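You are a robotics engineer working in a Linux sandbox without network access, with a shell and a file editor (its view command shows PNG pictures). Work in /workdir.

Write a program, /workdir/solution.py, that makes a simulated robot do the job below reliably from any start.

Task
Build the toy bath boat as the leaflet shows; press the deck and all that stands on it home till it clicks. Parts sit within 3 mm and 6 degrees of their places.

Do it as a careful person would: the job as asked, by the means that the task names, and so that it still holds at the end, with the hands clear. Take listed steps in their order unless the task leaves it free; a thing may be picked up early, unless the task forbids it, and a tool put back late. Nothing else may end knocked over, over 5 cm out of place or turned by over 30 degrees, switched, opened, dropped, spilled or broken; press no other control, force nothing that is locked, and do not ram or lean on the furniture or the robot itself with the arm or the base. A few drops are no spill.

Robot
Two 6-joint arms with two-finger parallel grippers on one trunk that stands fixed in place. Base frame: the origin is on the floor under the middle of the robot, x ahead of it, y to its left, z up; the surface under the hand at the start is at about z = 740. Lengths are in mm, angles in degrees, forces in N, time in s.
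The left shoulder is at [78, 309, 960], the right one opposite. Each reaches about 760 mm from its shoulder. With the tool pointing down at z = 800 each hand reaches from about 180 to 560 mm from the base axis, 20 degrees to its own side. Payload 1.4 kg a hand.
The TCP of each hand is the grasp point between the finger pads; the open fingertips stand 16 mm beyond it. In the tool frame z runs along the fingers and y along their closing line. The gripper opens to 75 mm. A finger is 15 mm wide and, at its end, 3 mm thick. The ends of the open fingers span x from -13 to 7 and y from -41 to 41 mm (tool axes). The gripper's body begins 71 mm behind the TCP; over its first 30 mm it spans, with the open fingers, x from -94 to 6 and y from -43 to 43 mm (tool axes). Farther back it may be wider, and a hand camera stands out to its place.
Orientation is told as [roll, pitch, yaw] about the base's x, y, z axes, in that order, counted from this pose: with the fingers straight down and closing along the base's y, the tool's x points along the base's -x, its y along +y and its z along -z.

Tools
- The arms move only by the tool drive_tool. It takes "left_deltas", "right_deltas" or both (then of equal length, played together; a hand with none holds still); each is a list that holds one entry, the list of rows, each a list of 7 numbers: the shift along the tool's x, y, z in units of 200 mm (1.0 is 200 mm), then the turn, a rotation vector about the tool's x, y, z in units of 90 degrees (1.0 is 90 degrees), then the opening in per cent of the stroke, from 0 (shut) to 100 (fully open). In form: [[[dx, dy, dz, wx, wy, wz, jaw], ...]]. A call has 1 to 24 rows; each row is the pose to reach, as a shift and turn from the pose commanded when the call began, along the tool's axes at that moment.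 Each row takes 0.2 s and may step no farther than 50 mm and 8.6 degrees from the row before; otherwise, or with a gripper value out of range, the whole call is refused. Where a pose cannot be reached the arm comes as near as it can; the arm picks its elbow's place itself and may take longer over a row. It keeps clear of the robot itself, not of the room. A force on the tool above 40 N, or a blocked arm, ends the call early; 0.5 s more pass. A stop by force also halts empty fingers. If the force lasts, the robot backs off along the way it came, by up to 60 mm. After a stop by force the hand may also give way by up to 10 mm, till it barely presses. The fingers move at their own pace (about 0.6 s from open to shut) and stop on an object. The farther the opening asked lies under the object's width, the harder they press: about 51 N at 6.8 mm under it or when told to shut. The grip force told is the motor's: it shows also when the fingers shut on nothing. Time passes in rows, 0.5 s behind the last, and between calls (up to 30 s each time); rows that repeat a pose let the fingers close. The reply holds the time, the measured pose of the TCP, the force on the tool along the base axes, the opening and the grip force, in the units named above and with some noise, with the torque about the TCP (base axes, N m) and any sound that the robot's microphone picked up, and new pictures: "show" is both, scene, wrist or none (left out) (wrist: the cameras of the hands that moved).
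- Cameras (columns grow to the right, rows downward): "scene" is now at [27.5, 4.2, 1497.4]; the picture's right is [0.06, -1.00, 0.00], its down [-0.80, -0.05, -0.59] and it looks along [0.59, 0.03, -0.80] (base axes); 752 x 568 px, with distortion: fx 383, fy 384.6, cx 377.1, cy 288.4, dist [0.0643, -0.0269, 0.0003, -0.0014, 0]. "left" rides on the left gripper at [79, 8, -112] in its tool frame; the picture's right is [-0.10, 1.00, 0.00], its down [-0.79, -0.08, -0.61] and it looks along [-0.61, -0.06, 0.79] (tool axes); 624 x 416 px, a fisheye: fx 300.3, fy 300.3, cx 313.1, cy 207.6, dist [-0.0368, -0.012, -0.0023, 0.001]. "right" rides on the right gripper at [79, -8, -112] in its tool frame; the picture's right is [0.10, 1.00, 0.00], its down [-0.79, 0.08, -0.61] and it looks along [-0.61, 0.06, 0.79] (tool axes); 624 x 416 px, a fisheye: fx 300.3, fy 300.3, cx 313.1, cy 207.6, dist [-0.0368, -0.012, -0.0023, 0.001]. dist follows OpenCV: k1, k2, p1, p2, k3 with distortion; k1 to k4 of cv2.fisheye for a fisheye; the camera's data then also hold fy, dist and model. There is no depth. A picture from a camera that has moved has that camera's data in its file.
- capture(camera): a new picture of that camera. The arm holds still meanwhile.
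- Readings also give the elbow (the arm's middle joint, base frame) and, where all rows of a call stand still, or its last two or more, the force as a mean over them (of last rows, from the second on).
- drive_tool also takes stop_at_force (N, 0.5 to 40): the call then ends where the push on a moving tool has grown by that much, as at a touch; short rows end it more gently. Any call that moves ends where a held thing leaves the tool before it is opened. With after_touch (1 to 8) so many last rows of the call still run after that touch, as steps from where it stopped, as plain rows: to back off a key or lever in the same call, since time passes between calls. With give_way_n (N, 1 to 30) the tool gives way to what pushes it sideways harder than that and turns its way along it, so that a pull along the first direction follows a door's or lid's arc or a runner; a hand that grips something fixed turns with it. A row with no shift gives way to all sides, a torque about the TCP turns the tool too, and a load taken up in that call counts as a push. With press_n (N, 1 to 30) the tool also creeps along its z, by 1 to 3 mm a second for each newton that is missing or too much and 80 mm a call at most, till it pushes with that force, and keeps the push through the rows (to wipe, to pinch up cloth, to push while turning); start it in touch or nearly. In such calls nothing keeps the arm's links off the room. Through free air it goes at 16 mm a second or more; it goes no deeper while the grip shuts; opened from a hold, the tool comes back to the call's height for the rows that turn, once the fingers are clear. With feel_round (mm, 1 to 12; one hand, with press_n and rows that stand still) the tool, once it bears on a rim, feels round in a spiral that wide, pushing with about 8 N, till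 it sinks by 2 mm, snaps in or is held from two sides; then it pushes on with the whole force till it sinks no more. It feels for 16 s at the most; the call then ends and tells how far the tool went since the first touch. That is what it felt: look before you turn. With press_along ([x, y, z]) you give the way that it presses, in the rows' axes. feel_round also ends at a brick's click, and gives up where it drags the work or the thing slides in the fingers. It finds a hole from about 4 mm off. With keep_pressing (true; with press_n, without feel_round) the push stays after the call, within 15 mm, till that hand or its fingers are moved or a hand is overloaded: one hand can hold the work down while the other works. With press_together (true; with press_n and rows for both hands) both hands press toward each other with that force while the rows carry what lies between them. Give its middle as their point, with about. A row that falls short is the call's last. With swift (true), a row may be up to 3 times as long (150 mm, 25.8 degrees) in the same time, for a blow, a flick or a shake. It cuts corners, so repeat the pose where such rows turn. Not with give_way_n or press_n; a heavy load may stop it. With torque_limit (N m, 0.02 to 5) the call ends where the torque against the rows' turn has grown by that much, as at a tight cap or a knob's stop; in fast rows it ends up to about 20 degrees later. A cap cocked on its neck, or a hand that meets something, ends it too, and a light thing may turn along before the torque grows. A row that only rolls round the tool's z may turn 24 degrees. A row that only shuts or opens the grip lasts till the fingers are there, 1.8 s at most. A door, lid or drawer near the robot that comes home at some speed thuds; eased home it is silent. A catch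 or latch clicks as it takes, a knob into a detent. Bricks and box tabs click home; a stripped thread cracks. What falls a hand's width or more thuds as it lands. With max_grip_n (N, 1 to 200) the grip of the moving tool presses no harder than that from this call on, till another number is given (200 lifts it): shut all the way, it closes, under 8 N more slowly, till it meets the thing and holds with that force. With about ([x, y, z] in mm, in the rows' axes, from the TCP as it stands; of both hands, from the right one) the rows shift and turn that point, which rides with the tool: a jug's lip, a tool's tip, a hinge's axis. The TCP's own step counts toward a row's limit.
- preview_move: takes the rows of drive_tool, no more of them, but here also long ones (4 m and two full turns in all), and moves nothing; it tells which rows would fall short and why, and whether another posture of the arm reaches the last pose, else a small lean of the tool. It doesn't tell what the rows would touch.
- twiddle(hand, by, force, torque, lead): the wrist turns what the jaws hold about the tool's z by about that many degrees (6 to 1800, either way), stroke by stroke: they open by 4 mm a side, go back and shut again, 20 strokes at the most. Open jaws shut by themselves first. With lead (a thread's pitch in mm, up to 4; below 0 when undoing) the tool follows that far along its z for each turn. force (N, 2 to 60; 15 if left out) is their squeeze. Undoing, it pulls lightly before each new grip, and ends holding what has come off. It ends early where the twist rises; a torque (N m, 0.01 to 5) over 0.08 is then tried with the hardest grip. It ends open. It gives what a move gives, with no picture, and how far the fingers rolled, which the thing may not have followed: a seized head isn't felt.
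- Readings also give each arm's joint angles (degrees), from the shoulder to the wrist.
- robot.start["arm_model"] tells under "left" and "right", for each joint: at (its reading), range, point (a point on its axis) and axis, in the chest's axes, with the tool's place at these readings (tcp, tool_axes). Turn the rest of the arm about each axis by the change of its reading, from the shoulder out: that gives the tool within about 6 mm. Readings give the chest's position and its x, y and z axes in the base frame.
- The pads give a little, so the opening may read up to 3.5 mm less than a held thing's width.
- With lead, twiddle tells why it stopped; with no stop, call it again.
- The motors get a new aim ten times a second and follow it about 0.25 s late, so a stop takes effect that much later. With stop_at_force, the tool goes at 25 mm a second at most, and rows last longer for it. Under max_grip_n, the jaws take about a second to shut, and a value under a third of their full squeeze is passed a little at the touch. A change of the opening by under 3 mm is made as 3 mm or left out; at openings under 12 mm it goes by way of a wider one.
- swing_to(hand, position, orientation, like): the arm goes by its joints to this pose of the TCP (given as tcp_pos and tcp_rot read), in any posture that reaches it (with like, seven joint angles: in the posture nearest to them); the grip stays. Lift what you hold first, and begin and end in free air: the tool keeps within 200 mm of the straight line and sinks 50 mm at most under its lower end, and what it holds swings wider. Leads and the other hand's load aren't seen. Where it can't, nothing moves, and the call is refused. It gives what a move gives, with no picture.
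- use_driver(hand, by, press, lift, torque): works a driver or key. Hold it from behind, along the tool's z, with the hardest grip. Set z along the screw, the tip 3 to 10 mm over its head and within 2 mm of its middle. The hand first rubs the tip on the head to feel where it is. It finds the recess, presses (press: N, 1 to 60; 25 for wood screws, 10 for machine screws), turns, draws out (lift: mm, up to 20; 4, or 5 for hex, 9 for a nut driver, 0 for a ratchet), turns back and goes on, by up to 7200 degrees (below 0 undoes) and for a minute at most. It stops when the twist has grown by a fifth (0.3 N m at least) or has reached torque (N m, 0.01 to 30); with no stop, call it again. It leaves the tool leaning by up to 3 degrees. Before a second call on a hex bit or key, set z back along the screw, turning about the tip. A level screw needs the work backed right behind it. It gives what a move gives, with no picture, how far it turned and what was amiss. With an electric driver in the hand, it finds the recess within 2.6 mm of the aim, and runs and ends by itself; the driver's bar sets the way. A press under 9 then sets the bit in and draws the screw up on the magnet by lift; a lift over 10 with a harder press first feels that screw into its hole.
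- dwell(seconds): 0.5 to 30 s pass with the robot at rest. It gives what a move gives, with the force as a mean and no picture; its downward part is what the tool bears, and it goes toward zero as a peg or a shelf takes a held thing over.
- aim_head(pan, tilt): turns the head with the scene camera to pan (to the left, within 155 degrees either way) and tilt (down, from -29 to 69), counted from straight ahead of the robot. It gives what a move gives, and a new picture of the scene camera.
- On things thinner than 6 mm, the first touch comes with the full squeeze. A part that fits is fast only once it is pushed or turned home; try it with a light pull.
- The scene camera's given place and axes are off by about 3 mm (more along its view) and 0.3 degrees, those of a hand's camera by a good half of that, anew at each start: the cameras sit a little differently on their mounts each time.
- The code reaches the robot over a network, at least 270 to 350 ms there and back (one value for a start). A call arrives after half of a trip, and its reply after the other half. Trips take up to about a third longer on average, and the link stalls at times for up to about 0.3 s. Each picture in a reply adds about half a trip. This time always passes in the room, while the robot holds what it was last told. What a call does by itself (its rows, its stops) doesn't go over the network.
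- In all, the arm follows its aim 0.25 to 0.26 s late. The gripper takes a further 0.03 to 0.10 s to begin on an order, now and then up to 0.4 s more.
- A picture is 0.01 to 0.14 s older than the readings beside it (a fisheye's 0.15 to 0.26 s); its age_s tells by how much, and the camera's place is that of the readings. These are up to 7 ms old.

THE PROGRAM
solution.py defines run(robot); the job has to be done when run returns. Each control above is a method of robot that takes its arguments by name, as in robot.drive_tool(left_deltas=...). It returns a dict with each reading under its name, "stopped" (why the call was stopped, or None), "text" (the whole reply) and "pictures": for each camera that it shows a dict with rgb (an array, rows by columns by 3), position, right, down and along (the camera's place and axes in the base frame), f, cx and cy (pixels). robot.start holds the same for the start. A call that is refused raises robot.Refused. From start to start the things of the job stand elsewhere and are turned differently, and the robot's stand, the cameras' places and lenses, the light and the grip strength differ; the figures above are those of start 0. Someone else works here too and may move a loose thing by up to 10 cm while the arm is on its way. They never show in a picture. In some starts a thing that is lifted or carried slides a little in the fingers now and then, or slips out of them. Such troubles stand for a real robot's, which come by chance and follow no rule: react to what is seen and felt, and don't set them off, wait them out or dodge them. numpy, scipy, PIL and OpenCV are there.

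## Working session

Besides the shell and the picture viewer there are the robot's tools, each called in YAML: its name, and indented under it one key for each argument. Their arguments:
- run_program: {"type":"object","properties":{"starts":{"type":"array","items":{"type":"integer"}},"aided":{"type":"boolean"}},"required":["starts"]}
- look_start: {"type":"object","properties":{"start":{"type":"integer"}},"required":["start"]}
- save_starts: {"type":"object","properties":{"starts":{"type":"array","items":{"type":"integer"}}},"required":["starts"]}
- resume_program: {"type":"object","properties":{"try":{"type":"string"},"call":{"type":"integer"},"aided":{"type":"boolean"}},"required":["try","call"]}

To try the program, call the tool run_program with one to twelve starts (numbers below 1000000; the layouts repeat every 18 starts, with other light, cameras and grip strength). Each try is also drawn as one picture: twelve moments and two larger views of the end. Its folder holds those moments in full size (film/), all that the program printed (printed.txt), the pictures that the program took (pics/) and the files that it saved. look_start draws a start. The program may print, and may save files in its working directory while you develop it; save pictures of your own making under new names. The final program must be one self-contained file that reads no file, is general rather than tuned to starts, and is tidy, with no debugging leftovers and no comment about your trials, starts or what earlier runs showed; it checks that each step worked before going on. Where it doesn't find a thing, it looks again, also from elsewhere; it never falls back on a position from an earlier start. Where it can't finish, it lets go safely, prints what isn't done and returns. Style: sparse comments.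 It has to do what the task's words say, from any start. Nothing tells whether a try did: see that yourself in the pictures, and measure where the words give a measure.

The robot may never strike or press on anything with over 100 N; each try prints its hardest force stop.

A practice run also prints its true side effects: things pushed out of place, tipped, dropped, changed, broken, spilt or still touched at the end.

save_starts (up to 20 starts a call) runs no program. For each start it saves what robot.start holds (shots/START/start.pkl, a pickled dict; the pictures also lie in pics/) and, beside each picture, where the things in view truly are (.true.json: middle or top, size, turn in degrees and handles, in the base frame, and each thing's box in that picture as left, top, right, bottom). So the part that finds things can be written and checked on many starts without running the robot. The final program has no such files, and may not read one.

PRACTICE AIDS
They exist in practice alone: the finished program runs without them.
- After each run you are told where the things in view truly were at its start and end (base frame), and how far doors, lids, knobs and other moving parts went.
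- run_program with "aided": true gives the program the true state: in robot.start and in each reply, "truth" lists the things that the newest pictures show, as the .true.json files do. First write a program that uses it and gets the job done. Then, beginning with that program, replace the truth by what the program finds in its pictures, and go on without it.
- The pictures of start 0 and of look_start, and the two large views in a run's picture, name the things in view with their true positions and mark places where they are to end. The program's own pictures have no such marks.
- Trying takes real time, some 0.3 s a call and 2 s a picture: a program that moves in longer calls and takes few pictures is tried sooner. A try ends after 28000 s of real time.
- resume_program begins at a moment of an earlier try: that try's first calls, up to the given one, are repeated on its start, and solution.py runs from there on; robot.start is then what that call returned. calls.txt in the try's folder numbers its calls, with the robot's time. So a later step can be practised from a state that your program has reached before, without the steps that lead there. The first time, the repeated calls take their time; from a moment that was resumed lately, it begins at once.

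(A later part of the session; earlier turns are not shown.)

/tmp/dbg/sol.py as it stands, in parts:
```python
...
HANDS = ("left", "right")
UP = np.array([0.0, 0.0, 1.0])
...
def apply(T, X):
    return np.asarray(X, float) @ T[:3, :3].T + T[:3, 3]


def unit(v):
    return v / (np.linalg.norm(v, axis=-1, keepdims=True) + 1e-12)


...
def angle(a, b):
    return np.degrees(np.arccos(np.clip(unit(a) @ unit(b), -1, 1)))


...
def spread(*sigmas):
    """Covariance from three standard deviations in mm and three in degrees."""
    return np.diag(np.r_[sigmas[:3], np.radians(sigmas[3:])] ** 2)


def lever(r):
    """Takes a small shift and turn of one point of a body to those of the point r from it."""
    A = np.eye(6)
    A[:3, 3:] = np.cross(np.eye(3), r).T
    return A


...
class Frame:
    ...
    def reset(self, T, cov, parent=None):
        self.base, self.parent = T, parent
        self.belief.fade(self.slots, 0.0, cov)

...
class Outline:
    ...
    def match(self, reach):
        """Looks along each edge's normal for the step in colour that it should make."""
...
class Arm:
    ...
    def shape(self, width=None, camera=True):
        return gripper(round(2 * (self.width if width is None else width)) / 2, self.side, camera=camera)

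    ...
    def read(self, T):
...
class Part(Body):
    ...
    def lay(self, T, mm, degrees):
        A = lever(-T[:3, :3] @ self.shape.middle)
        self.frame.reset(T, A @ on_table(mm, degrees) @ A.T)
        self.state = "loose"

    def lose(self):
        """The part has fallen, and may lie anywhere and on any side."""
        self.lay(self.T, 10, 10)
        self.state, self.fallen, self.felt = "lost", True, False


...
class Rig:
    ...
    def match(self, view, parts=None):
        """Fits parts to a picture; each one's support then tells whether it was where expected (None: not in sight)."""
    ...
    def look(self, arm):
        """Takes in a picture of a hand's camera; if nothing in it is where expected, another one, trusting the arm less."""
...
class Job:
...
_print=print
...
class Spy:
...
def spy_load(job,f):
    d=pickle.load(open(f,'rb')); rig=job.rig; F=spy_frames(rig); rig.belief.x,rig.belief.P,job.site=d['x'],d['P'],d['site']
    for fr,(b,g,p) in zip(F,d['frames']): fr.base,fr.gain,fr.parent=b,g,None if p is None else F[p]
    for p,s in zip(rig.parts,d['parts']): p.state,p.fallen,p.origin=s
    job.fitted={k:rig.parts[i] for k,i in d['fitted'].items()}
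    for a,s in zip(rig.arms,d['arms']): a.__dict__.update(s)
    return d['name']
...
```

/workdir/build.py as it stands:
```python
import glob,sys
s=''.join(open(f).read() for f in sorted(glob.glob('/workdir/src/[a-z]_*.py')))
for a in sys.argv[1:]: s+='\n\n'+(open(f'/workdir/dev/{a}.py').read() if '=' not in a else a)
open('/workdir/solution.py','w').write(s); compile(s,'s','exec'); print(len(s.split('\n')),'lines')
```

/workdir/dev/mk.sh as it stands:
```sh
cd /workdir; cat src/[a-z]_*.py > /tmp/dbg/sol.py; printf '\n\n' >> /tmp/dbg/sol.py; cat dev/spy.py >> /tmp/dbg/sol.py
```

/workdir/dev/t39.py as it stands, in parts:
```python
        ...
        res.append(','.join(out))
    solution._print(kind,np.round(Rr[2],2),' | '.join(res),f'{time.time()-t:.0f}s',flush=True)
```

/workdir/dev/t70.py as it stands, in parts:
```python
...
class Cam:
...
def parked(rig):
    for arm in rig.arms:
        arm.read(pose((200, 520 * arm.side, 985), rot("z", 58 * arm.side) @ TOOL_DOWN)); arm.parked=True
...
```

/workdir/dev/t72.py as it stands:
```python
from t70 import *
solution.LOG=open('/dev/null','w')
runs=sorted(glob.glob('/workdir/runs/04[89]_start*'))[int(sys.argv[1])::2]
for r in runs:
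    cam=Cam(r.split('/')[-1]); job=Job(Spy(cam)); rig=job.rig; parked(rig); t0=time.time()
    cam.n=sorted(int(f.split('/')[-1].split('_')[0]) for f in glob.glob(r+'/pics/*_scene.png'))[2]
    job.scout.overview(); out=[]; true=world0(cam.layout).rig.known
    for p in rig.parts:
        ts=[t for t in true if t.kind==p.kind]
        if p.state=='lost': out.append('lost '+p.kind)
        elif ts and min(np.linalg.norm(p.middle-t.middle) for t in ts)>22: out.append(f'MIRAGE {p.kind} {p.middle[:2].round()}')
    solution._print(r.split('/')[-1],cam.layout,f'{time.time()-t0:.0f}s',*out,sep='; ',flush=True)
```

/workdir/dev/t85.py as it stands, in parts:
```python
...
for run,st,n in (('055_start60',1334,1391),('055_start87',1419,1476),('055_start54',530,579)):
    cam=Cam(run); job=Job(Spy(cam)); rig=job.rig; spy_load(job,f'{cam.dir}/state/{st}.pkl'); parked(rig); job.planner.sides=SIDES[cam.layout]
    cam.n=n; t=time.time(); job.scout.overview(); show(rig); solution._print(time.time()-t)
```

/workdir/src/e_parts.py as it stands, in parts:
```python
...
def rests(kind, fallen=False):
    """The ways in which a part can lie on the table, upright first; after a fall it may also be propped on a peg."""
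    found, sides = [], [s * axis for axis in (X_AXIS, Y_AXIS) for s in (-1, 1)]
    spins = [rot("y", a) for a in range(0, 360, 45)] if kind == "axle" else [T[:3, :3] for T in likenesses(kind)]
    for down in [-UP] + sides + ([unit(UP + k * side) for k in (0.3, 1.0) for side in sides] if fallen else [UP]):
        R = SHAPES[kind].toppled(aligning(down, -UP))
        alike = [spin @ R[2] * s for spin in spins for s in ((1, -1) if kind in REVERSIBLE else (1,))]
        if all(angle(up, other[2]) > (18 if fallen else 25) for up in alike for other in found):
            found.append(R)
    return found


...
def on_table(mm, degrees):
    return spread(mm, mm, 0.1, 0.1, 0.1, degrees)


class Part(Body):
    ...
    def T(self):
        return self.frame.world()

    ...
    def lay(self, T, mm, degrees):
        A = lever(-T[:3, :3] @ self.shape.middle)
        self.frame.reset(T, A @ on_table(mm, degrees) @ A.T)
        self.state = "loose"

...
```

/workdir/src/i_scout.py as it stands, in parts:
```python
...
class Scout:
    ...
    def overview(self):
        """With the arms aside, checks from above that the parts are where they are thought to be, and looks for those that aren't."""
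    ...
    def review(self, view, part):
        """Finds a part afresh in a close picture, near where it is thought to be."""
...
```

resume_program:
  try: "055_start54"
  call: 530
  aided: true

```text
start 54: the program ran to its end; ended at 1161 s after 104 calls; force stops 0; side effects: none; picture: runs/056_start54/film.png
truly, at the start (base frame, mm): red boat hull middle [695.0, -118.0, 760.0], turned -90.0 degrees; steel ballast block middle [665.0, 218.0, 749.0], turned 8.0 degrees; green paddle axle middle [433.0, 284.0, 765.0], turned -171.0 degrees; orange life ring middle [523.0, 191.0, 744.0], turned 127.0 degrees; orange life ring middle [510.0, 319.0, 744.0], turned 38.0 degrees; beige boat deck middle [407.0, 94.0, 757.0], turned -5.0 degrees; black bollard middle [393.0, 183.0, 748.0], turned 130.0 degrees; black bollard middle [462.0, 194.0, 748.0], turned 57.0 degrees; white cabin middle [578.0, -5.0, 758.0], turned -112.0 degrees; blue wheelhouse middle [379.0, -94.0, 753.0], turned 20.0 degrees; red roof middle [459.0, -115.0, 749.0], turned -25.0 degrees; green beacon middle [479.0, -236.0, 749.0], turned -42.0 degrees; white mast middle [587.0, -119.0, 795.0], turned -118.0 degrees; blue pennant middle [725.0, -271.0, 744.0], turned -158.0 degrees; yellow smokestack middle [369.0, -301.0, 749.0], turned 113.0 degrees; yellow smokestack middle [569.0, -411.0, 749.0], turned 60.0 degrees
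truly, at the end (base frame, mm): red boat hull middle [329.0, 2.0, 760.0], turned -179.0 degrees; green paddle axle middle [344.0, 3.0, 769.0], turned -179.0 degrees; orange life ring middle [386.0, 360.0, 744.0], turned -60.0 degrees; orange life ring middle [510.0, 319.0, 744.0], turned 38.0 degrees; beige boat deck middle [329.0, 2.0, 790.0], turned -179.0 degrees; black bollard middle [288.0, -14.0, 794.0], turned -96.0 degrees; black bollard middle [287.0, 18.0, 794.0], turned 51.0 degrees; white cabin middle [578.0, -5.0, 758.0], turned -112.0 degrees; blue wheelhouse middle [379.0, -94.0, 753.0], turned 20.0 degrees; red roof middle [459.0, -115.0, 749.0], turned -25.0 degrees; green beacon middle [479.0, -236.0, 749.0], turned -42.0 degrees; white mast middle [587.0, -119.0, 795.0], turned -118.0 degrees; blue pennant middle [725.0, -271.0, 744.0], turned -158.0 degrees; yellow smokestack middle [369.0, -301.0, 749.0], turned 113.0 degrees; yellow smokestack middle [569.0, -411.0, 749.0], turned 60.0 degrees
['hull', 'ballast', 'axle', 'deck', 'port bollard', 'starboard bollard']
```

```bash
cd /workdir && cut -c1-220 runs/056_start54/log.txt
```

```text
STEP starboard bollard call 2 t 996.6
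  look 3 scene hull=0.8 boll=0.2 
INSPECT bollard call 3 [456.5 172.2 748. ]
  look 5 hand hull=0.7 
  found 5 bollard [456.4 172.4 748. ] up [-0.  0. -1.] support 1.0  true-est [-5.4  1.6 -0. ] tilt 180 yaw 145.0/-84
PICK bollard call 5 t=1003.1 left at[456.4 172.4 748. ] z-axis[ 0.5  0.4 -0.8] q[ 28.  39. 109.  17. 128.  67.] hold(0, 0, 4) pad(0.4, 0.0, 10.5) open 24.6 -> [470.  167.5 752. ] up[ 0.6  0.7 -0.3] q[ 1. 50. 97. 31. 60. 
  look 7 hand  
  settle 9 miss 1.1
  look 10 hand  
  settle 12 miss 0.3
  look 15 hand boll*=1.0  held [ 0.1  0.  -0.3  0.1 -0.3  0.1] sd[0.4 0.2 0.7 1.8 0.6 2.1] true-est [-4.5  1.9 -0.2] tilt 180 yaw 145.0/-83
  width 13.3
  look 18 hand hull=0.6 axle=0.3 boll*=1.0  held [ 0.2  0.1 -0.6 -0.1 -0.4 -0.1] sd[0.4 0.2 0.6 1.8 0.6 2.1] true-est [-5.   0.7 -0.5] tilt 110 yaw -177.0/-16
  settle 20 miss 1.2
  lower 26 left 1.6 F[-1.1  0.4  4.6] lead[ 0.7  1.3 -9.7] 
  look 29 hand hull=0.5 axle=0.5 boll=0.2 
INSPECT bollard call 29 [469.9 159.  747. ]
  look 31 hand hull=0.8 stac=0.0 
  rivals bollard ['0.78/1.00/0', '0.55/2.43/168']
  found 31 bollard [469.5 167.6 747. ] up [1.  0.1 0.1] support 0.88  true-est [-5.5  1.4 -0. ] tilt 85 yaw 178.0/36
PICK bollard call 31 t=1049.1 right at[469.5 167.6 747. ] z-axis[ 0.   0.8 -0.7] q[ 41.  68.  60.  14.  56. -36.] hold(0, 0, 13) pad(0.4, 0.0, 13.0) open 27.0 -> [ 310. -200.  740.] up[0. 0. 1.] q[ 7. 55. 92. 64. 74. 25.
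  look 35 hand  
  settle 37 miss 0.8
  look 38 hand  
  settle 43 miss 0.6
  look 46 hand boll*=1.0  held [-0.1 -0.1  0.1 -0.  -0.   0. ] sd[0.7 0.2 1.  0.6 0.6 0.7] true-est [-4.6  1.1 -0.7] tilt 85 yaw 179.0/35
  width 13.6
  look 50 hand hull=0.9 boll*=1.0  held [-0.2 -0.1  0.2  0.  -0.1 -0. ] sd[0.6 0.2 0.9 0.6 0.6 0.7] true-est [-3.5  4.2 -0.2] tilt 2 yaw 65.0/-30
  settle 52 miss 0.2
  lower 58 left 1.6 F[ 3.7 -0.3  2.4] lead[ 2.2 -0.7 -9.6] 
  look 61 hand hull=1.0 stac=0.0 
INSPECT bollard call 61 [ 309.5 -200.2  748. ]
  look 63 hand hull=1.0 penn=0.0 
  found 63 bollard [ 309.5 -200.4  748. ] up [-0. -0.  1.] support 1.0  true-est [-4.5  4.4 -0. ] tilt 0 yaw 65.0/-30
PICK bollard call 63 t=1104.5 right at[ 309.5 -200.4  748. ] z-axis[-0. -0. -1.] q[ 21.  29. 124.  27.  90.   6.] hold(0, 0, 13) pad(0.0, 0.0, 5.5) open 27.0 -> [291.4  15.4 785.9] up[0. 0. 1.] q[49. 41. 89. 49. 90. 48.]
  look 65 hand hull=0.9 
  settle 67 miss 0.4
  look 68 hand hull=0.9 
  settle 72 miss 0.7
  look 75 hand hull=0.9 boll*=0.8  held [-0.5 -0.1 -0.3 -0.  -0.  -0. ] sd[0.3 0.2 0.4 0.5 0.6 2.8] true-est [-4.5  4.4 -0.3] tilt 0 yaw 65.0/-30
  width 13.3
FIT starboard bollard
  look 79 hand hull=0.3 boll*=0.9  held [-0.5 -0.1 -0.3 -0.  -0.1 -0. ] sd[0.3 0.2 0.4 0.4 0.6 2.8] true-est [-3.3  1.9 -0.9] tilt 0 yaw 51.0/-44
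  settle 82 miss 0.8
  look 83 hand hull=0.4 boll*=0.5 mast=0.4  held [-0.5 -0.1 -0.3 -0.  -0.1 -0. ] sd[0.3 0.2 0.4 0.4 0.6 2.8] true-est [-3.6  1.8 -0.1] tilt 0 yaw 51.0/-44
  settle 85 miss 0.5
  lower 94 left 2.3 F[-1.  -2.5  5. ] lead[ -1.7  -1.8 -10.7] at[ 0.3 -0.5  0.7 -0.1 -0.1  0.1]
   !! call 95 None ['heard: snap']
  press 95 6 F[0.8 1.3 5.5] lead[ -1.9  -7.3 -13.7] at[-0.3  0.4 -0.1 -0.1  0.1  0. ]
  press 96 1.0 F[-0.1 -0.6  2.2] lead[-0.6 -1.1 -3. ] at[-0.6  0.5  0.5 -0.2 -0.  -0.1]
  look 99 hand hull=0.4 
DONE starboard bollard support 0.7873581921339569  true-est [-4.8  2.9  0. ] tilt 0 yaw 51.0/-179 hull  true-est [-4.9  2.5 -0.2] tilt 0 yaw -179.0/-179
PRINT ['hull', 'ballast', 'axle', 'deck', 'port bollard', 'starboard bollard']
```

resume_program:
  try: "055_start87"
  call: 1419
  aided: true

```text
start 87: the program ran to its end; ended at 3014 s after 119 calls; force stops 0; side effects: none; picture: runs/057_start87/film.png
truly, at the start (base frame, mm): red boat hull middle [469.0, 124.0, 760.0], turned 93.0 degrees; steel ballast block middle [716.0, 209.0, 749.0], turned 105.0 degrees; green paddle axle middle [680.0, 477.0, 765.0], turned 81.0 degrees; orange life ring middle [571.0, 238.0, 744.0], turned 25.0 degrees; orange life ring middle [284.0, 322.0, 744.0], turned -19.0 degrees; beige boat deck middle [612.0, 17.0, 757.0], turned 98.0 degrees; black bollard middle [547.0, 368.0, 748.0], turned 135.0 degrees; black bollard middle [542.0, 287.0, 748.0], turned -159.0 degrees; white cabin middle [526.0, -333.0, 758.0], turned -129.0 degrees; blue wheelhouse middle [697.0, -19.0, 753.0], turned 40.0 degrees; red roof middle [767.0, -115.0, 749.0], turned 68.0 degrees; green beacon middle [404.0, -25.0, 749.0], turned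 35.0 degrees; white mast middle [593.0, -160.0, 795.0], turned -93.0 degrees; blue pennant middle [332.0, -236.0, 744.0], turned -65.0 degrees; yellow smokestack middle [671.0, -256.0, 749.0], turned -78.0 degrees; yellow smokestack middle [347.0, 31.0, 749.0], turned -167.0 degrees
truly, at the end (base frame, mm): red boat hull middle [335.0, -7.0, 760.0], turned 177.0 degrees; green paddle axle middle [349.0, -9.0, 769.0], turned -3.0 degrees; orange life ring middle [414.0, -12.0, 800.0], turned -23.0 degrees; beige boat deck middle [335.0, -7.0, 790.0], turned 177.0 degrees; black bollard middle [294.0, 11.0, 794.0], turned 134.0 degrees; black bollard middle [293.0, -21.0, 794.0], turned -19.0 degrees; white cabin middle [352.0, -8.0, 804.0], turned 177.0 degrees; blue wheelhouse middle [329.0, -7.0, 830.0], turned -3.0 degrees; red roof middle [680.0, 20.0, 750.0], turned -174.0 degrees; green beacon middle [429.0, -159.0, 749.0], turned 83.0 degrees; white mast middle [429.0, -359.0, 785.0], turned -175.0 degrees; blue pennant middle [332.0, -236.0, 744.0], turned -65.0 degrees; yellow smokestack middle [356.0, -8.0, 834.0], turned -177.0 degrees; yellow smokestack middle [380.0, -10.0, 834.0], turned 149.0 degrees
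Setback: the roof is not where it was
Setback: the roof is not where it was
Setback: the roof is not where it was
Setback: the roof is not where it was
Setback: the roof is not where it was
Setback: the roof is not where it was
Setback: the roof is not where it was
Setback: the roof is not where it was
Setback: the roof is not where it was
Setback: the roof is not where it was
['hull', 'ballast', 'axle', 'deck', 'port bollard', 'starboard bollard', 'lower ring', 'upper ring', 'cabin', 'aft stack', 'fore stack', 'wheelhouse']
```

resume_program:
  try: "055_start60"
  call: 1334
  aided: true

```text
start 60: the program ran to its end; ended at 2474 s after 77 calls; force stops 0; side effects: none; picture: runs/058_start60/film.png
truly, at the start (base frame, mm): red boat hull middle [314.0, -145.0, 760.0], turned 87.0 degrees; steel ballast block middle [563.0, 158.0, 749.0], turned -163.0 degrees; green paddle axle middle [609.0, 321.0, 765.0], turned 77.0 degrees; orange life ring middle [458.0, 78.0, 744.0], turned -24.0 degrees; orange life ring middle [657.0, -8.0, 744.0], turned -71.0 degrees; beige boat deck middle [564.0, -57.0, 757.0], turned -104.0 degrees; black bollard middle [323.0, 321.0, 748.0], turned 122.0 degrees; black bollard middle [430.0, -29.0, 748.0], turned 21.0 degrees; white cabin middle [301.0, -375.0, 758.0], turned -93.0 degrees; blue wheelhouse middle [658.0, -133.0, 753.0], turned 74.0 degrees; red roof middle [381.0, -41.0, 749.0], turned 4.0 degrees; green beacon middle [275.0, -292.0, 749.0], turned 157.0 degrees; white mast middle [621.0, -234.0, 795.0], turned -81.0 degrees; blue pennant middle [499.0, -334.0, 744.0], turned 160.0 degrees; yellow smokestack middle [393.0, -271.0, 749.0], turned 45.0 degrees; yellow smokestack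 middle [628.0, -400.0, 749.0], turned 21.0 degrees
truly, at the end (base frame, mm): red boat hull middle [329.0, -2.0, 760.0], turned -179.0 degrees; green paddle axle middle [343.0, -2.0, 769.0], turned -180.0 degrees; orange life ring middle [408.0, -2.0, 800.0], turned 27.0 degrees; beige boat deck middle [329.0, -2.0, 790.0], turned -180.0 degrees; black bollard middle [287.0, 13.0, 794.0], turned -26.0 degrees; black bollard middle [287.0, -19.0, 794.0], turned 6.0 degrees; white cabin middle [346.0, -2.0, 804.0], turned -180.0 degrees; blue wheelhouse middle [322.0, -2.0, 830.0], turned 0.0 degrees; red roof middle [322.0, -2.0, 850.0], turned 1.0 degrees; green beacon middle [322.0, -2.0, 860.0], turned 173.0 degrees; white mast middle [621.0, -234.0, 795.0], turned -81.0 degrees; blue pennant middle [526.0, -350.0, 744.0], turned 162.0 degrees; yellow smokestack middle [374.0, -2.0, 834.0], turned -70.0 degrees; yellow smokestack middle [350.0, -2.0, 834.0], turned -105.0 degrees
['hull', 'ballast', 'axle', 'deck', 'port bollard', 'starboard bollard', 'lower ring', 'upper ring', 'cabin', 'aft stack', 'fore stack', 'wheelhouse', 'roof', 'beacon']
```

```bash
cd /workdir; cut -c1-220 runs/057_start87/log.txt | head -70
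```

```text
STEP roof call 2 t 2650.5
  look 3 scene hull=0.8 boll=0.1 boll=0.1 stac=0.4 
  found 3 roof [707.6   5.7 749.4] up [-0.   0.4 -0.9] support 1.0  true-est [-2.6 -2.7  0.6] tilt 158 yaw -172.0/-168
INSPECT roof call 3 [707.6   5.7 749.4]
  look 5 hand  
  found 5 roof [707.8   8.9 748.6] up [ 0.6 -0.  -0.8] support 0.57  true-est [-2.8 -5.9  1.4] tilt 158 yaw -172.0/121
DRAG False roof call 5 left at[707.8   8.9 748.6] tool[728.   -0.6 802.6] z-axis[ 0.8 -0.4 -0.4] q[ 29.  82.  44. -12.  94. -88.] stroke[-32.8  14.8   0. ]
  look 7 hand roof=0.1 
  look 8 hand roof=0.1 
PRINT Setback: the roof is not where it was
STEP roof call 11 t 2687.8
  look 12 scene hull=0.8 boll=0.1 boll=0.2 
INSPECT roof call 12 [707.8   8.9 748.6]
  look 14 hand  
  found 14 roof [708.6   8.  748.6] up [ 0.6 -0.  -0.8] support 0.6  true-est [-3.6 -5.   1.4] tilt 158 yaw -172.0/119
DRAG False roof call 14 left at[708.6   8.  748.6] tool[728.7  -1.5 802.6] z-axis[ 0.8 -0.4 -0.4] q[ 29.  82.  43. -12.  94. -88.] stroke[-32.8  14.8   0. ]
  look 16 hand roof=0.1 
  look 17 hand roof=0.1 
PRINT Setback: the roof is not where it was
STEP roof call 20 t 2723.2
  look 21 scene hull=0.8 boll=0.1 boll=0.2 
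INSPECT roof call 21 [708.6   8.  748.6]
  look 23 hand  
  found 23 roof [707.5   8.3 748.6] up [ 0.6 -0.  -0.8] support 0.56  true-est [-2.5 -5.3  1.4] tilt 158 yaw -172.0/120
DRAG False roof call 23 left at[707.5   8.3 748.6] tool[727.7  -1.2 802.6] z-axis[ 0.8 -0.4 -0.4] q[ 29.  82.  44. -12.  94. -88.] stroke[-32.8  14.8   0. ]
  look 25 hand roof=0.1 
  look 26 hand roof=0.1 
PRINT Setback: the roof is not where it was
STEP roof call 29 t 2760.5
  look 30 scene hull=0.9 boll=0.1 boll=0.2 stac=0.5 
INSPECT roof call 30 [707.5   8.3 748.6]
  look 32 hand  
  found 32 roof [707.6   8.2 748.6] up [ 0.6 -0.  -0.8] support 0.52  true-est [-2.6 -5.2  1.4] tilt 158 yaw -172.0/121
DRAG False roof call 32 left at[707.6   8.2 748.6] tool[727.8  -1.4 802.5] z-axis[ 0.8 -0.4 -0.4] q[ 29.  82.  44. -12.  94. -88.] stroke[-32.8  14.8   0. ]
  look 34 hand roof=0.1 
  look 35 hand roof=0.1 
PRINT Setback: the roof is not where it was
STEP roof call 38 t 2797.0
  look 39 scene hull=0.9 boll=0.1 boll=0.1 
INSPECT roof call 39 [707.6   8.2 748.6]
  look 41 hand  
  found 41 roof [708.    8.4 748.6] up [ 0.6 -0.  -0.8] support 0.55  true-est [-3.  -5.4  1.4] tilt 158 yaw -172.0/120
DRAG False roof call 41 left at[708.    8.4 748.6] tool[728.2  -1.1 802.5] z-axis[ 0.8 -0.4 -0.4] q[ 29.  82.  44. -12.  94. -88.] stroke[-32.8  14.8   0. ]
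  look 43 hand roof=0.0 
  look 44 hand roof=0.1 
PRINT Setback: the roof is not where it was
STEP roof call 47 t 2833.2
  look 48 scene hull=0.8 boll=0.1 boll=0.2 
INSPECT roof call 48 [708.    8.4 748.6]
  look 50 hand  
  found 50 roof [707.7   7.8 748.6] up [ 0.6 -0.  -0.8] support 0.56  true-est [-2.7 -4.8  1.4] tilt 158 yaw -172.0/121
DRAG False roof call 50 left at[707.7   7.8 748.6] tool[727.9  -1.7 802.5] z-axis[ 0.8 -0.4 -0.4] q[ 29.  82.  44. -12.  94. -88.] stroke[-32.8  14.8   0. ]
  look 52 hand roof=0.0 
  look 53 hand roof=0.1 
PRINT Setback: the roof is not where it was
STEP roof call 56 t 2870.5
  look 57 scene hull=0.9 boll=0.1 boll=0.2 stac=0.5 
INSPECT roof call 57 [707.7   7.8 748.6]
  look 59 hand  
  found 59 roof [707.8   8.2 748.6] up [ 0.6 -0.  -0.8] support 0.55  true-est [-2.8 -5.2  1.4] tilt 158 yaw -172.0/122
DRAG False roof call 59 left at[707.8   8.2 748.6] tool[728.   -1.3 802.4] z-axis[ 0.8 -0.4 -0.4] q[ 29.  82.  44. -12.  94. -88.] stroke[-32.8  14.8   0. ]
  look 61 hand roof=0.1 
  look 62 hand roof=0.1 
  settle 65 miss 0.3
  lower 72 left 2.5 F[ 0.9 -0.2  1.5] lead[ -3.1   0.4 -10.8] 
MOVED roof call 77 to [680.  20. 750.] from [705.   3. 750.]
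  look 77 scene hull=0.9 boll=0.1 boll=0.2 stac=0.5 
  found 77 roof [690.6  22.5 749.5] up [ 0. -0.  1.] support 1.0  true-est [-10.6  -2.5   0.5] tilt 180 yaw -174.0/7
INSPECT roof call 77 [690.6  22.5 749.5]
  look 79 hand  
```

```bash
cd /workdir && cut -c1-220 runs/057_start87/log.txt | sed -n '70,100p'; python - <<'EOF'
p='src/e_parts.py'; s=open(p).read()
old='''    for down in [-UP] + sides + ([unit(UP + k * side) for k in (0.3, 1.0) for side in sides] if fallen else [UP]):
'''
new='''    for down in [-UP] + sides + [UP] + [unit(UP + k * side) for k in (0.3, 1.0) for side in sides] * fallen:
'''
assert old in s; s=s.replace(old,new)
old='''        A = lever(-T[:3, :3] @ self.shape.middle)
        self.frame.reset(T, A @ on_table(mm, degrees) @ A.T)
'''
new='''        A, propped = lever(-T[:3, :3] @ self.shape.middle), -0.99 < T[2, 2] < -0.5
        self.frame.reset(T, A @ (on_table(mm, degrees) + propped * spread(0, 0, 0.7, 4, 4, 0)) @ A.T)
'''
assert old in s; s=s.replace(old,new)
open(p,'w').write(s)
EOF
sh dev/mk.sh; ls runs/057_start87/pics | grep png | tr '\n' ' '; ls runs/057_start87/state
```

```text
  look 79 hand  
  found 79 roof [700.7  10.4 749.5] up [ 0. -0.  1.] support 0.45  true-est [-20.7   9.6   0.5] tilt 180 yaw -174.0/8
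PICK roof call 79 t=2932.1 left at[700.7  10.4 749.5] z-axis[ 0.8 -0.3 -0.6] q[25. 80. 39.  6. 92.  1.] hold(0, 0, 16) pad(3.2, 0.0, 12.0) open 17.6 -> [470. 160. 740.] up[0. 0. 1.] q[ 33.  38. 121. -12. 137.  48.]
  look 81 hand roof=0.3 
  settle 84 miss 0.3
  look 85 hand roof=0.1 
PRINT Setback: the roof is not where it was
STEP roof call 87 t 2948.4
  look 88 scene hull=0.9 boll=0.1 boll=0.2 stac=0.4 
INSPECT roof call 88 [699.8   8.5 749.5]
  look 90 hand  
  found 90 roof [698.9  12.7 749.6] up [ 0. -0.  1.] support 0.51  true-est [-18.9   7.3   0.4] tilt 180 yaw -174.0/7
PICK roof call 90 t=2955.3 left at[698.9  12.7 749.6] z-axis[ 0.8 -0.3 -0.6] q[24. 79. 41.  5. 91.  1.] hold(0, 0, 16) pad(3.2, 0.0, 12.0) open 17.6 -> [470. 160. 740.] up[0. 0. 1.] q[ 33.  38. 121. -12. 137.  48.]
  look 92 hand roof=0.4 
  settle 95 miss 1.1
  look 96 hand roof=0.1 
PRINT Setback: the roof is not where it was
STEP roof call 98 t 2971.2
  look 99 scene hull=0.9 boll=0.1 boll=0.2 stac=0.5 
INSPECT roof call 99 [699.7  11.5 749.7]
  look 101 hand  
  found 101 roof [698.   16.2 749.7] up [ 0. -0.  1.] support 0.36  true-est [-18.    3.8   0.3] tilt 180 yaw -174.0/6
PICK roof call 101 t=2978.0 left at[698.   16.2 749.7] z-axis[ 0.7 -0.3 -0.6] q[24. 78. 44.  3. 90. -0.] hold(0, 0, 16) pad(3.2, 0.0, 12.0) open 17.6 -> [470. 160. 740.] up[0. 0. 1.] q[ 33.  38. 121. -12. 137.  48.]
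  look 103 hand roof=0.3 
  settle 104 miss 1.3
  look 105 hand roof=0.1 
PRINT Setback: the roof is not where it was
STEP roof call 107 t 2991.7
  look 108 scene hull=0.9 boll=0.1 boll=0.2 
INSPECT roof call 108 [698.   16.2 749.7]
  look 110 hand  
1491_left.png 1492_right.png 1495_scene.png 1497_left.png 1499_left.png 1500_left.png 1504_scene.png 1506_left.png 1508_left.png 1509_left.png 1513_scene.png 1515_left.png 1517_left.png 1518_left.png 1522_scene.png 1524_left.png 1526_left.png 1527_left.png 1531_scene.png 1533_left.png 1535_left.png 1536_left.png 1540_scene.png 1542_left.png 1544_left.png 1545_left.png 1549_scene.png 1551_left.png 1553_left.png 1554_left.png 1569_scene.png 1571_left.png 1573_left.png 1577_left.png 1580_scene.png 1582_left.png 1584_left.png 1588_left.png 1591_scene.png 1593_left.png 1595_left.png 1597_left.png 1600_scene.png 1602_left.png 1604_left.png 1607_left.png 107.pkl
11.pkl
2.pkl
20.pkl
29.pkl
38.pkl
47.pkl
56.pkl
87.pkl
98.pkl
```

```bash
cd /workdir/dev && cat > t86.py <<'EOF'
from t70 import *
def go(st,scene,close,hand='left'):
    cam=Cam('057_start87'); job=Job(Spy(cam)); rig=job.rig; spy_load(job,f'{cam.dir}/state/{st}.pkl'); parked(rig); job.planner.sides=SIDES[cam.layout]
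    roof=next(p for p in rig.parts if p.kind=='roof'); roof.lose()
    cam.n=scene; job.scout.overview()
    arm=rig.arms[HANDS.index(hand)]
    for n in close:
        cam.n=n; roof.state='lost'; view=rig.look(arm); t=time.time(); score,seen=job.scout.review(view,roof)
        solution._print(n,'review',round(score,2),apply(seen,roof.shape.middle),np.round(seen[2,:3],2).tolist(),f'{time.time()-t:.0f}s')
        roof.lay(seen,8,6); rig.match(view,[roof]); solution._print('  tilt',angle(roof.T[:3,2],UP))
        cam.n=n+2; rig.look(arm)
go(2,1495,[1497]); go(11,1504,[1506]); go(20,1513,[1515]); go(87,1580,[1582]); go(98,1591,[1593])
EOF
python t86.py 2>&1 | cut -c1-300
```

```text
  look 1 scene hull=0.8 boll=0.1 boll=0.1 stac=0.4 
  found 1 roof [707.7   5.6 749.4] up [-0.   0.4 -0.9] support 1.0 
  look 2 hand  
1497 review 0.67 [708.    7.6 749.6] [0.01, 0.37, -0.93] 1s
  found 2 roof [707.9   7.6 749.6] up [ 0.   0.4 -0.9] support 0.79 
  tilt 158.1681449638701
  look 3 hand  
  look 1 scene hull=0.8 boll=0.1 boll=0.2 stac=0.5 
  found 1 roof [707.5   5.6 749.4] up [-0.   0.4 -0.9] support 1.0 
  look 2 hand  
  rivals roof ['0.64/1.00/0', '0.47/2.82/69', '0.48/3.28/65']
1506 review 0.64 [708.9   6.6 749.6] [0.02, 0.37, -0.93] 1s
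  found 2 roof [708.6   6.7 749.7] up [ 0.   0.4 -0.9] support 0.77 
  tilt 158.30129382597872
  look 3 hand  
  look 1 scene hull=0.8 boll=0.1 boll=0.2 
  found 1 roof [707.6   5.7 749.4] up [-0.   0.4 -0.9] support 1.0 
  look 2 hand  
  rivals roof ['0.68/1.00/0', '0.48/2.71/70', '0.49/3.38/65']
1515 review 0.68 [707.6   7.  749.6] [0.02, 0.37, -0.93] 1s
  found 2 roof [707.5   7.1 749.7] up [ 0.   0.4 -0.9] support 0.78 
  tilt 158.22370473775533
  look 3 hand  
  look 1 scene hull=0.9 boll=0.1 boll=0.2 stac=0.4 
  found 1 roof [681.2  22.3 749.5] up [ 0.  0. -1.] support 1.0 
  look 2 hand  
1582 review 0.68 [681.9  24.  749.5] [0.0, 0.0, -1.0] 1s
  found 2 roof [682.7  23.7 749.4] up [ 0.  0. -1.] support 0.85 
  tilt 179.94390784570533
  look 3 hand  
  look 1 scene hull=0.9 boll=0.1 boll=0.2 
  found 1 roof [690.5  22.4 749.5] up [ 0. -0.  1.] support 1.0 
  look 2 hand  
1593 review 0.61 [681.2  24.3 749.5] [-0.0, -0.0, -1.0] 1s
  found 2 roof [682.3  23.8 749.4] up [-0. -0. -1.] support 0.8 
  tilt 179.95060780952042
  look 3 hand  
```

```bash
cd /workdir && python build.py spy exp14
```

```text
2322 lines
```

resume_program:
  try: "055_start87"
  call: 1419
  aided: true

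```text
start 87: the program ran to its end; ended at 2990 s after 189 calls; force stops 0; side effects: none; picture: runs/059_start87/film.png
truly, at the start (base frame, mm): red boat hull middle [469.0, 124.0, 760.0], turned 93.0 degrees; steel ballast block middle [716.0, 209.0, 749.0], turned 105.0 degrees; green paddle axle middle [680.0, 477.0, 765.0], turned 81.0 degrees; orange life ring middle [571.0, 238.0, 744.0], turned 25.0 degrees; orange life ring middle [284.0, 322.0, 744.0], turned -19.0 degrees; beige boat deck middle [612.0, 17.0, 757.0], turned 98.0 degrees; black bollard middle [547.0, 368.0, 748.0], turned 135.0 degrees; black bollard middle [542.0, 287.0, 748.0], turned -159.0 degrees; white cabin middle [526.0, -333.0, 758.0], turned -129.0 degrees; blue wheelhouse middle [697.0, -19.0, 753.0], turned 40.0 degrees; red roof middle [767.0, -115.0, 749.0], turned 68.0 degrees; green beacon middle [404.0, -25.0, 749.0], turned 35.0 degrees; white mast middle [593.0, -160.0, 795.0], turned -93.0 degrees; blue pennant middle [332.0, -236.0, 744.0], turned -65.0 degrees; yellow smokestack middle [671.0, -256.0, 749.0], turned -78.0 degrees; yellow smokestack middle [347.0, 31.0, 749.0], turned -167.0 degrees
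truly, at the end (base frame, mm): red boat hull middle [335.0, -7.0, 760.0], turned 177.0 degrees; green paddle axle middle [349.0, -9.0, 769.0], turned -3.0 degrees; orange life ring middle [414.0, -11.0, 800.0], turned -23.0 degrees; beige boat deck middle [335.0, -7.0, 790.0], turned 177.0 degrees; black bollard middle [294.0, 11.0, 794.0], turned 134.0 degrees; black bollard middle [293.0, -21.0, 794.0], turned -19.0 degrees; white cabin middle [352.0, -8.0, 804.0], turned 177.0 degrees; blue wheelhouse middle [328.0, -6.0, 830.0], turned -3.0 degrees; red roof middle [328.0, -6.0, 850.0], turned -4.0 degrees; green beacon middle [429.0, -159.0, 749.0], turned 83.0 degrees; white mast middle [429.0, -359.0, 785.0], turned -175.0 degrees; blue pennant middle [332.0, -236.0, 744.0], turned -65.0 degrees; yellow smokestack middle [356.0, -8.0, 834.0], turned -177.0 degrees; yellow smokestack middle [380.0, -10.0, 834.0], turned 149.0 degrees
['hull', 'ballast', 'axle', 'deck', 'port bollard', 'starboard bollard', 'lower ring', 'upper ring', 'cabin', 'aft stack', 'fore stack', 'wheelhouse', 'roof']
```

```bash
cd /workdir; grep "PICK\|DRAG\|found\|PRINT\|!!" runs/059_start87/log.txt | cut -c1-210; python build.py; cp solution.py dev/sol_060.py; cat dev/all.sh; diff dev/sol_048.py dev/sol_060.py | grep -c '^[<>]'
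```

```text
  found 3 roof [707.6   5.6 749.4] up [-0.   0.4 -0.9] support 1.0  true-est [-2.6 -2.6  0.6] tilt 158 yaw -172.0/-168
  found 5 roof [707.9   7.1 749.8] up [ 0.   0.4 -0.9] support 0.79  true-est [-2.9 -4.1  0.2] tilt 158 yaw -172.0/-171
DRAG False roof call 5 right at[707.9   7.1 749.8] tool[723.8  15.  807.6] z-axis[ 0.9  0.4 -0.3] q[ 30.  83.  47. -22.  94. -89.] stroke[-32.5 -15.4   0. ]
  found 24 roof [678.2  -9.9 749.5] up [ 0. -0. -1.] support 1.0  true-est [-2.2 -2.1 -0.5] tilt 180 yaw -172.0/7
  found 27 roof [679.1 -10.8 749.5] up [-0.  0. -1.] support 0.84  true-est [-3.1 -1.2 -0.5] tilt 180 yaw -172.0/9
PICK roof call 27 t=2724.6 right at[679.1 -10.8 749.5] z-axis[ 0.8  0.1 -0.6] q[ 28.  75.  49.   2. 106.  12.] hold(0, 0, 6.6) pad(3.2, 0.0, 12.0) open 56.0 -> [470. 160. 759.] up[-0.  0. -1.] q[ 54.  61.  80. 
  found 58 roof [471.1 164.  749.5] up [-0. -0. -1.] support 0.94  true-est [-1.1 -3.  -0.5] tilt 180 yaw -157.0/24
PICK roof call 58 t=2777.5 left at[471.1 164.  749.5] z-axis[ 0.  -0.1 -1. ] q[ 21.  52.  81.  44.  86. -45.] hold(0, 0, 6.6) pad(0.0, 0.0, 5.5) open 42.0 -> [470. 160. 759.] up[-0. -0. -1.] q[16. 52. 80. 44. 9
  found 86 roof [468.  160.6 749.4] up [ 0. -0. -1.] support 0.92  true-est [-1.  -2.6 -0.4] tilt 180 yaw -67.0/114
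PICK roof call 86 t=2820.1 left at[468.  160.6 749.4] z-axis[ 0.3 -0.7 -0.6] q[  5.  39. 123. -16.  44. -47.] hold(0, 0, 6.6) pad(0.4, 0.0, 13.0) open 56.0 -> [472.5 169.2 755. ] up[ 1.  0. -0.] q[ 0. 61. 77. 5
  found 113 roof [471.3 157.8 755. ] up [1. 0. 0.] support 0.86  true-est [-1.3 -1.8 -0. ] tilt 90 yaw 75.0/73
PICK roof call 113 t=2869.7 left at[471.3 157.8 755. ] z-axis[ 0.1  0.6 -0.8] q[ 37.  67.  65.  63. 122. -64.] hold(0, 0, 6.6) pad(4.9, 0.0, 14.0) open 50.0 -> [470. 160. 740.] up[0. 0. 1.] q[  3.  49.  97.  30
  found 144 roof [470.3 157.5 749.5] up [-0. -0.  1.] support 0.98  true-est [-1.3 -2.5 -0.5] tilt 0 yaw -91.0/90
PICK roof call 144 t=2919.1 left at[470.3 157.5 749.5] z-axis[ 0. -0. -1.] q[ 24.  53.  80.  47.  90. -66.] hold(0, 0, 6.6) pad(0.4, 0.0, 10.5) open 56.0 -> [329.1  -4.7 841.4] up[-0.  0.  1.] q[44. 41. 76. 62.
   !! call 180 None ['heard: snap']
PRINT ['hull', 'ballast', 'axle', 'deck', 'port bollard', 'starboard bollard', 'lower ring', 'upper ring', 'cabin', 'aft stack', 'fore stack', 'wheelhouse', 'roof']
2204 lines
(OMP_NUM_THREADS=1 python fake.py 0 1 2 3 4 5 6 7 8 > /tmp/f1 2>&1 &  OMP_NUM_THREADS=1 python fake.py 9 10 11 12 13 14 15 16 17 > /tmp/f2 2>&1; wait); cat /tmp/f1 /tmp/f2 | sed 's/ +[lr]//g'
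166
```

```bash
cd /workdir && sh dev/mk.sh; cd dev; timeout 570 sh all.sh | cut -c1-420
```

```text
0 [] deck:l0>0(3.2) hull:r55>55p2h4(11.0) hull:l5>5(0.0) ball:l40>40(2.8) cabi:r45>45(2.1) stac:r50>40(3.1) stac:r15>17(4.3) stac:r45>45(2.6) whee:r5>5(3.2) whee:r55>35p2(2.7) mast:r30>30(1.3) penn:r53>33p5(13.5) 17s
1 [] hull:r15>15(0.2) ball:l55>55(3.5) axle:l45>45(2.4) deck:r60>60h3(9.6) boll:l30>30(1.2) ring:r50>50p2(3.7) cabi:r55>55(3.5) stac:l21>20(5.5) stac:l30>60(3.1) stac:r5>9(4.1) stac:r45>45(2.6) whee:r55>35p2(2.7) mast:r35>35(1.3) penn:r1>1(11.2) penn:r53>33p5(10.8) 36s
2 [] stac:r45>45(3.0) beac:r0>0(0.7) hull:l0>0(0.0) ring:l35>35p2(3.0) cabi:l0>0(0.3) stac:l8>0(7.0) stac:l0>0(3.3) stac:l45>45(2.9) whee:l55>55p2(7.7) whee:l35>55p3(2.4) roof:l35>35p2(2.5) mast:l35>35(1.3) penn:l53>33p5(11.6) 54s
3 [] cabi:r0>0(0.8) hull:l0>0(0.0) ball:l25>25(1.2) ring:l50>50p2(4.1) stac:r8>0(4.4) stac:r30>60p2(3.5) DRAG-stack:l78 stac:l56>56p5h2(16.9) stac:l0>0(3.3) stac:l45>45(2.6) whee:l55>35p2(3.5) roof:l35>35p2(2.4) mast:r40>40(1.9) penn:r53>33p5(11.0) 58s
4 [] ball:r10>10(1.2) cabi:l0>0(1.7) hull:l15>15(1.5) deck:l50>50(5.2) boll:l45>45(1.9) stac:r45>45(4.5) stac:r12>10(4.0) stac:r45>45(2.6) whee:l55>55p2(8.3) whee:l35>55p3(2.4) mast:r30>30(1.1) penn:r49>49p2(14.1) penn:r53>33p5(10.8) 10s
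5 [] deck:r5>5(2.9) hull:l50>50h3(5.9) hull:r5>5(0.0) ball:r25>25(1.3) boll:l30>30(1.1) stac:r21>20(5.3) stac:r30>60(3.0) stac:r30>60(3.6) whee:r10>10(2.7) whee:r55>35p2(2.5) mast:r45>45(1.9) penn:r19>19p2(12.4) penn:r53>33p5(10.8) 9s
6 [] boll:r0>0(0.6) ring:l0>0(0.6) roof:l10>10(1.4) hull:l20>20(0.4) ball:l25>25(1.1) axle:l25>25(0.9) deck:r40>40(4.5) ring:r50>50p2(4.2) stac:r30>60(3.7) stac:r35>36p2(5.9) stac:r30>60(2.8) whee:r50>50h2(7.5) whee:r55>35p2(2.4) mast:r30>30(1.3) penn:r36>53p6(10.9) 26s
7 [] ball:l0>0(0.4) ring:l5>5(1.0) whee:l55>35p2(3.5) hull:r15>15(1.5) hull:l0>0(0.0) deck:r30>30(4.0) ring:l35>35p2(2.9) cabi:r5>5(0.6) stac:r30>60(3.0) stac:r10>12(3.9) stac:r45>45(2.7) penn:r36>53p6(11.1) 6s
8 [] cabi:r0>0(1.1) hull:r30>30(1.5) axle:l45>45(3.2) deck:l30>30p2(4.9) stac:r45>45(3.2) stac:r45>45(2.8) whee:l55>35p2(3.2) beac:l50>50(2.6) mast:r45>45(2.2) penn:r36>53p6(11.1) 4s
9 [] cabi:r10>10(1.2) stac:r8>0(5.0) stac:r9>5(4.9) whee:l0>0(3.5) hull:r45>45h4(4.3) deck:l25>25(3.1) stac:r0>0(4.4) stac:r45>45(3.7) stac:r45>45(2.9) whee:l55>35p2(2.6) beac:r50>50(3.3) penn:r1>1(11.3) penn:r53>33p5(10.8) 25s
10 [] deck:l40>40(4.0) hull:r5>5(0.1) axle:l30>30(2.6) boll:l30>30(1.2) cabi:r10>10(1.2) stac:r9>5(4.0) stac:r45>45(2.9) stac:r45>45(3.3) whee:r55>35p2(2.7) penn:r19>19p2(12.6) penn:r53>33p5(10.8) 37s
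11 [] ball:l10>10(0.8) cabi:r5>5(1.1) hull:r25>25(0.5) axle:l50>50p2(5.9) stac:r0>8(4.1) stac:r45>45(2.9) stac:r30>60(3.3) whee:l55>35p2(3.0) mast:r35>35(1.4) penn:r4>4(11.7) penn:r53>33p5(10.8) 11s
12 [] hull:l0>0(1.0) hull:l0>0(0.0) axle:l55>55p5(10.0) deck:l25>25p2(4.0) ring:l30>30p2(2.6) ring:l35>35p2(3.0) cabi:l50>50p2h1(5.6) stac:l0>8(4.0) stac:l45>45(3.2) stac:l21>20(5.2) stac:l30>60(2.9) whee:r20>20(3.2) whee:r35>55p3(2.5) roof:l10>10(1.9) mast:l55>55(2.6) penn:r4>4(11.3) penn:r53>33p5(10.9) 43s
13 [] boll:l0>0(0.3) ring:r0>0(1.4) hull:r0>0(0.0) deck:l35>35(4.2) stac:l36>35p2(6.1) stac:l30>60(3.1) stac:r45>45(3.6) whee:r25>57(5.2) roof:r30>30p2(2.5) beac:r25>25(1.0) penn:l54>54p5(20.2) penn:r36>53p6(11.8) 32s
14 [] cabi:r0>0(1.2) beac:l0>0(1.2) hull:l0>0(0.0) ball:l45>45(2.3) axle:l30>30(2.3) boll:l35>35(1.2) stac:r12>10(4.6) stac:r50>40(3.6) stac:r52>40p2(7.1) whee:r55>35p2(3.1) penn:l41>41p2(14.0) penn:l53>33p5(10.9) 16s
15 [] stac:l0>8(3.8) beac:r0>0(0.7) hull:l5>5(0.0) ball:l50>50(3.7) axle:l45>45(3.9) deck:r45>45p2(6.0) stac:l5>5(3.5) stac:l45>45(2.9) stac:r23>15p4(9.4) stac:r45>45(2.6) DRAG-wheelhouse:r58 whee:r50>50(5.9) whee:l55>35p2(2.5) DRAG-roof:r66 DRAG-roof:r72 roof:r55>55p2h2(7.5) mast:r30>30(1.2) penn:r6>6(11.3) penn:r53>33p5(10.8) 46s
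16 [] deck:l20>20(3.4) cabi:r0>0(1.1) stac:r8>0(4.8) hull:r0>0(0.0) ball:l25>25(1.6) stac:r30>60(3.5) stac:r45>45(2.9) whee:r30>30h2(7.1) whee:r35>55p3(2.4) roof:r35>35p2(2.8) penn:r1>1(11.3) penn:r53>33p5(10.8) 8s
17 [] stac:r17>15(4.6) whee:l55>35p2(3.6) hull:l0>0(1.3) hull:l5>5(0.1) ball:l10>10(1.1) boll:l35>35(1.3) ring:l35>35p2(2.9) cabi:r5>5(0.7) stac:r45>45(3.5) stac:r45>45(2.6) beac:r50>50(2.8) mast:l40>40(1.5) penn:l24>24p5(18.7) penn:l36>53p6(10.8) 8s
```

```bash
cd /workdir/dev; (OMP_NUM_THREADS=1 timeout 560 python t72.py 0 > /tmp/g1 2>&1 & OMP_NUM_THREADS=1 timeout 560 python t72.py 1 > /tmp/g2 2>&1; wait); cat /tmp/g1 /tmp/g2 | cut -c1-200; cd ..; python build.py; cmp solution.py dev/sol_060.py; python -m pyflakes solution.py 2>&1 | head
```

```text
048_start400; 4; 15s
048_start402; 6; 17s
048_start404; 8; 17s
048_start406; 10; 14s
048_start408; 12; 21s
048_start410; 14; 16s
049_start317; 11; 14s
049_start413; 17; 21s
049_start415; 1; 17s
049_start417; 3; 15s
049_start50005; 1; 17s
049_start50015; 11; 15s
048_start401; 5; 15s
048_start403; 7; 14s
048_start405; 9; 15s
048_start407; 11; 14s
048_start409; 13; 15s
048_start411; 15; 15s
049_start412; 16; 15s
049_start414; 0; 16s
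049_start416; 2; 16s
049_start50003; 17; 19s
049_start50007; 3; 17s
049_start50019; 15; 17s
2204 lines
python3.13: No module named pyflakes
```

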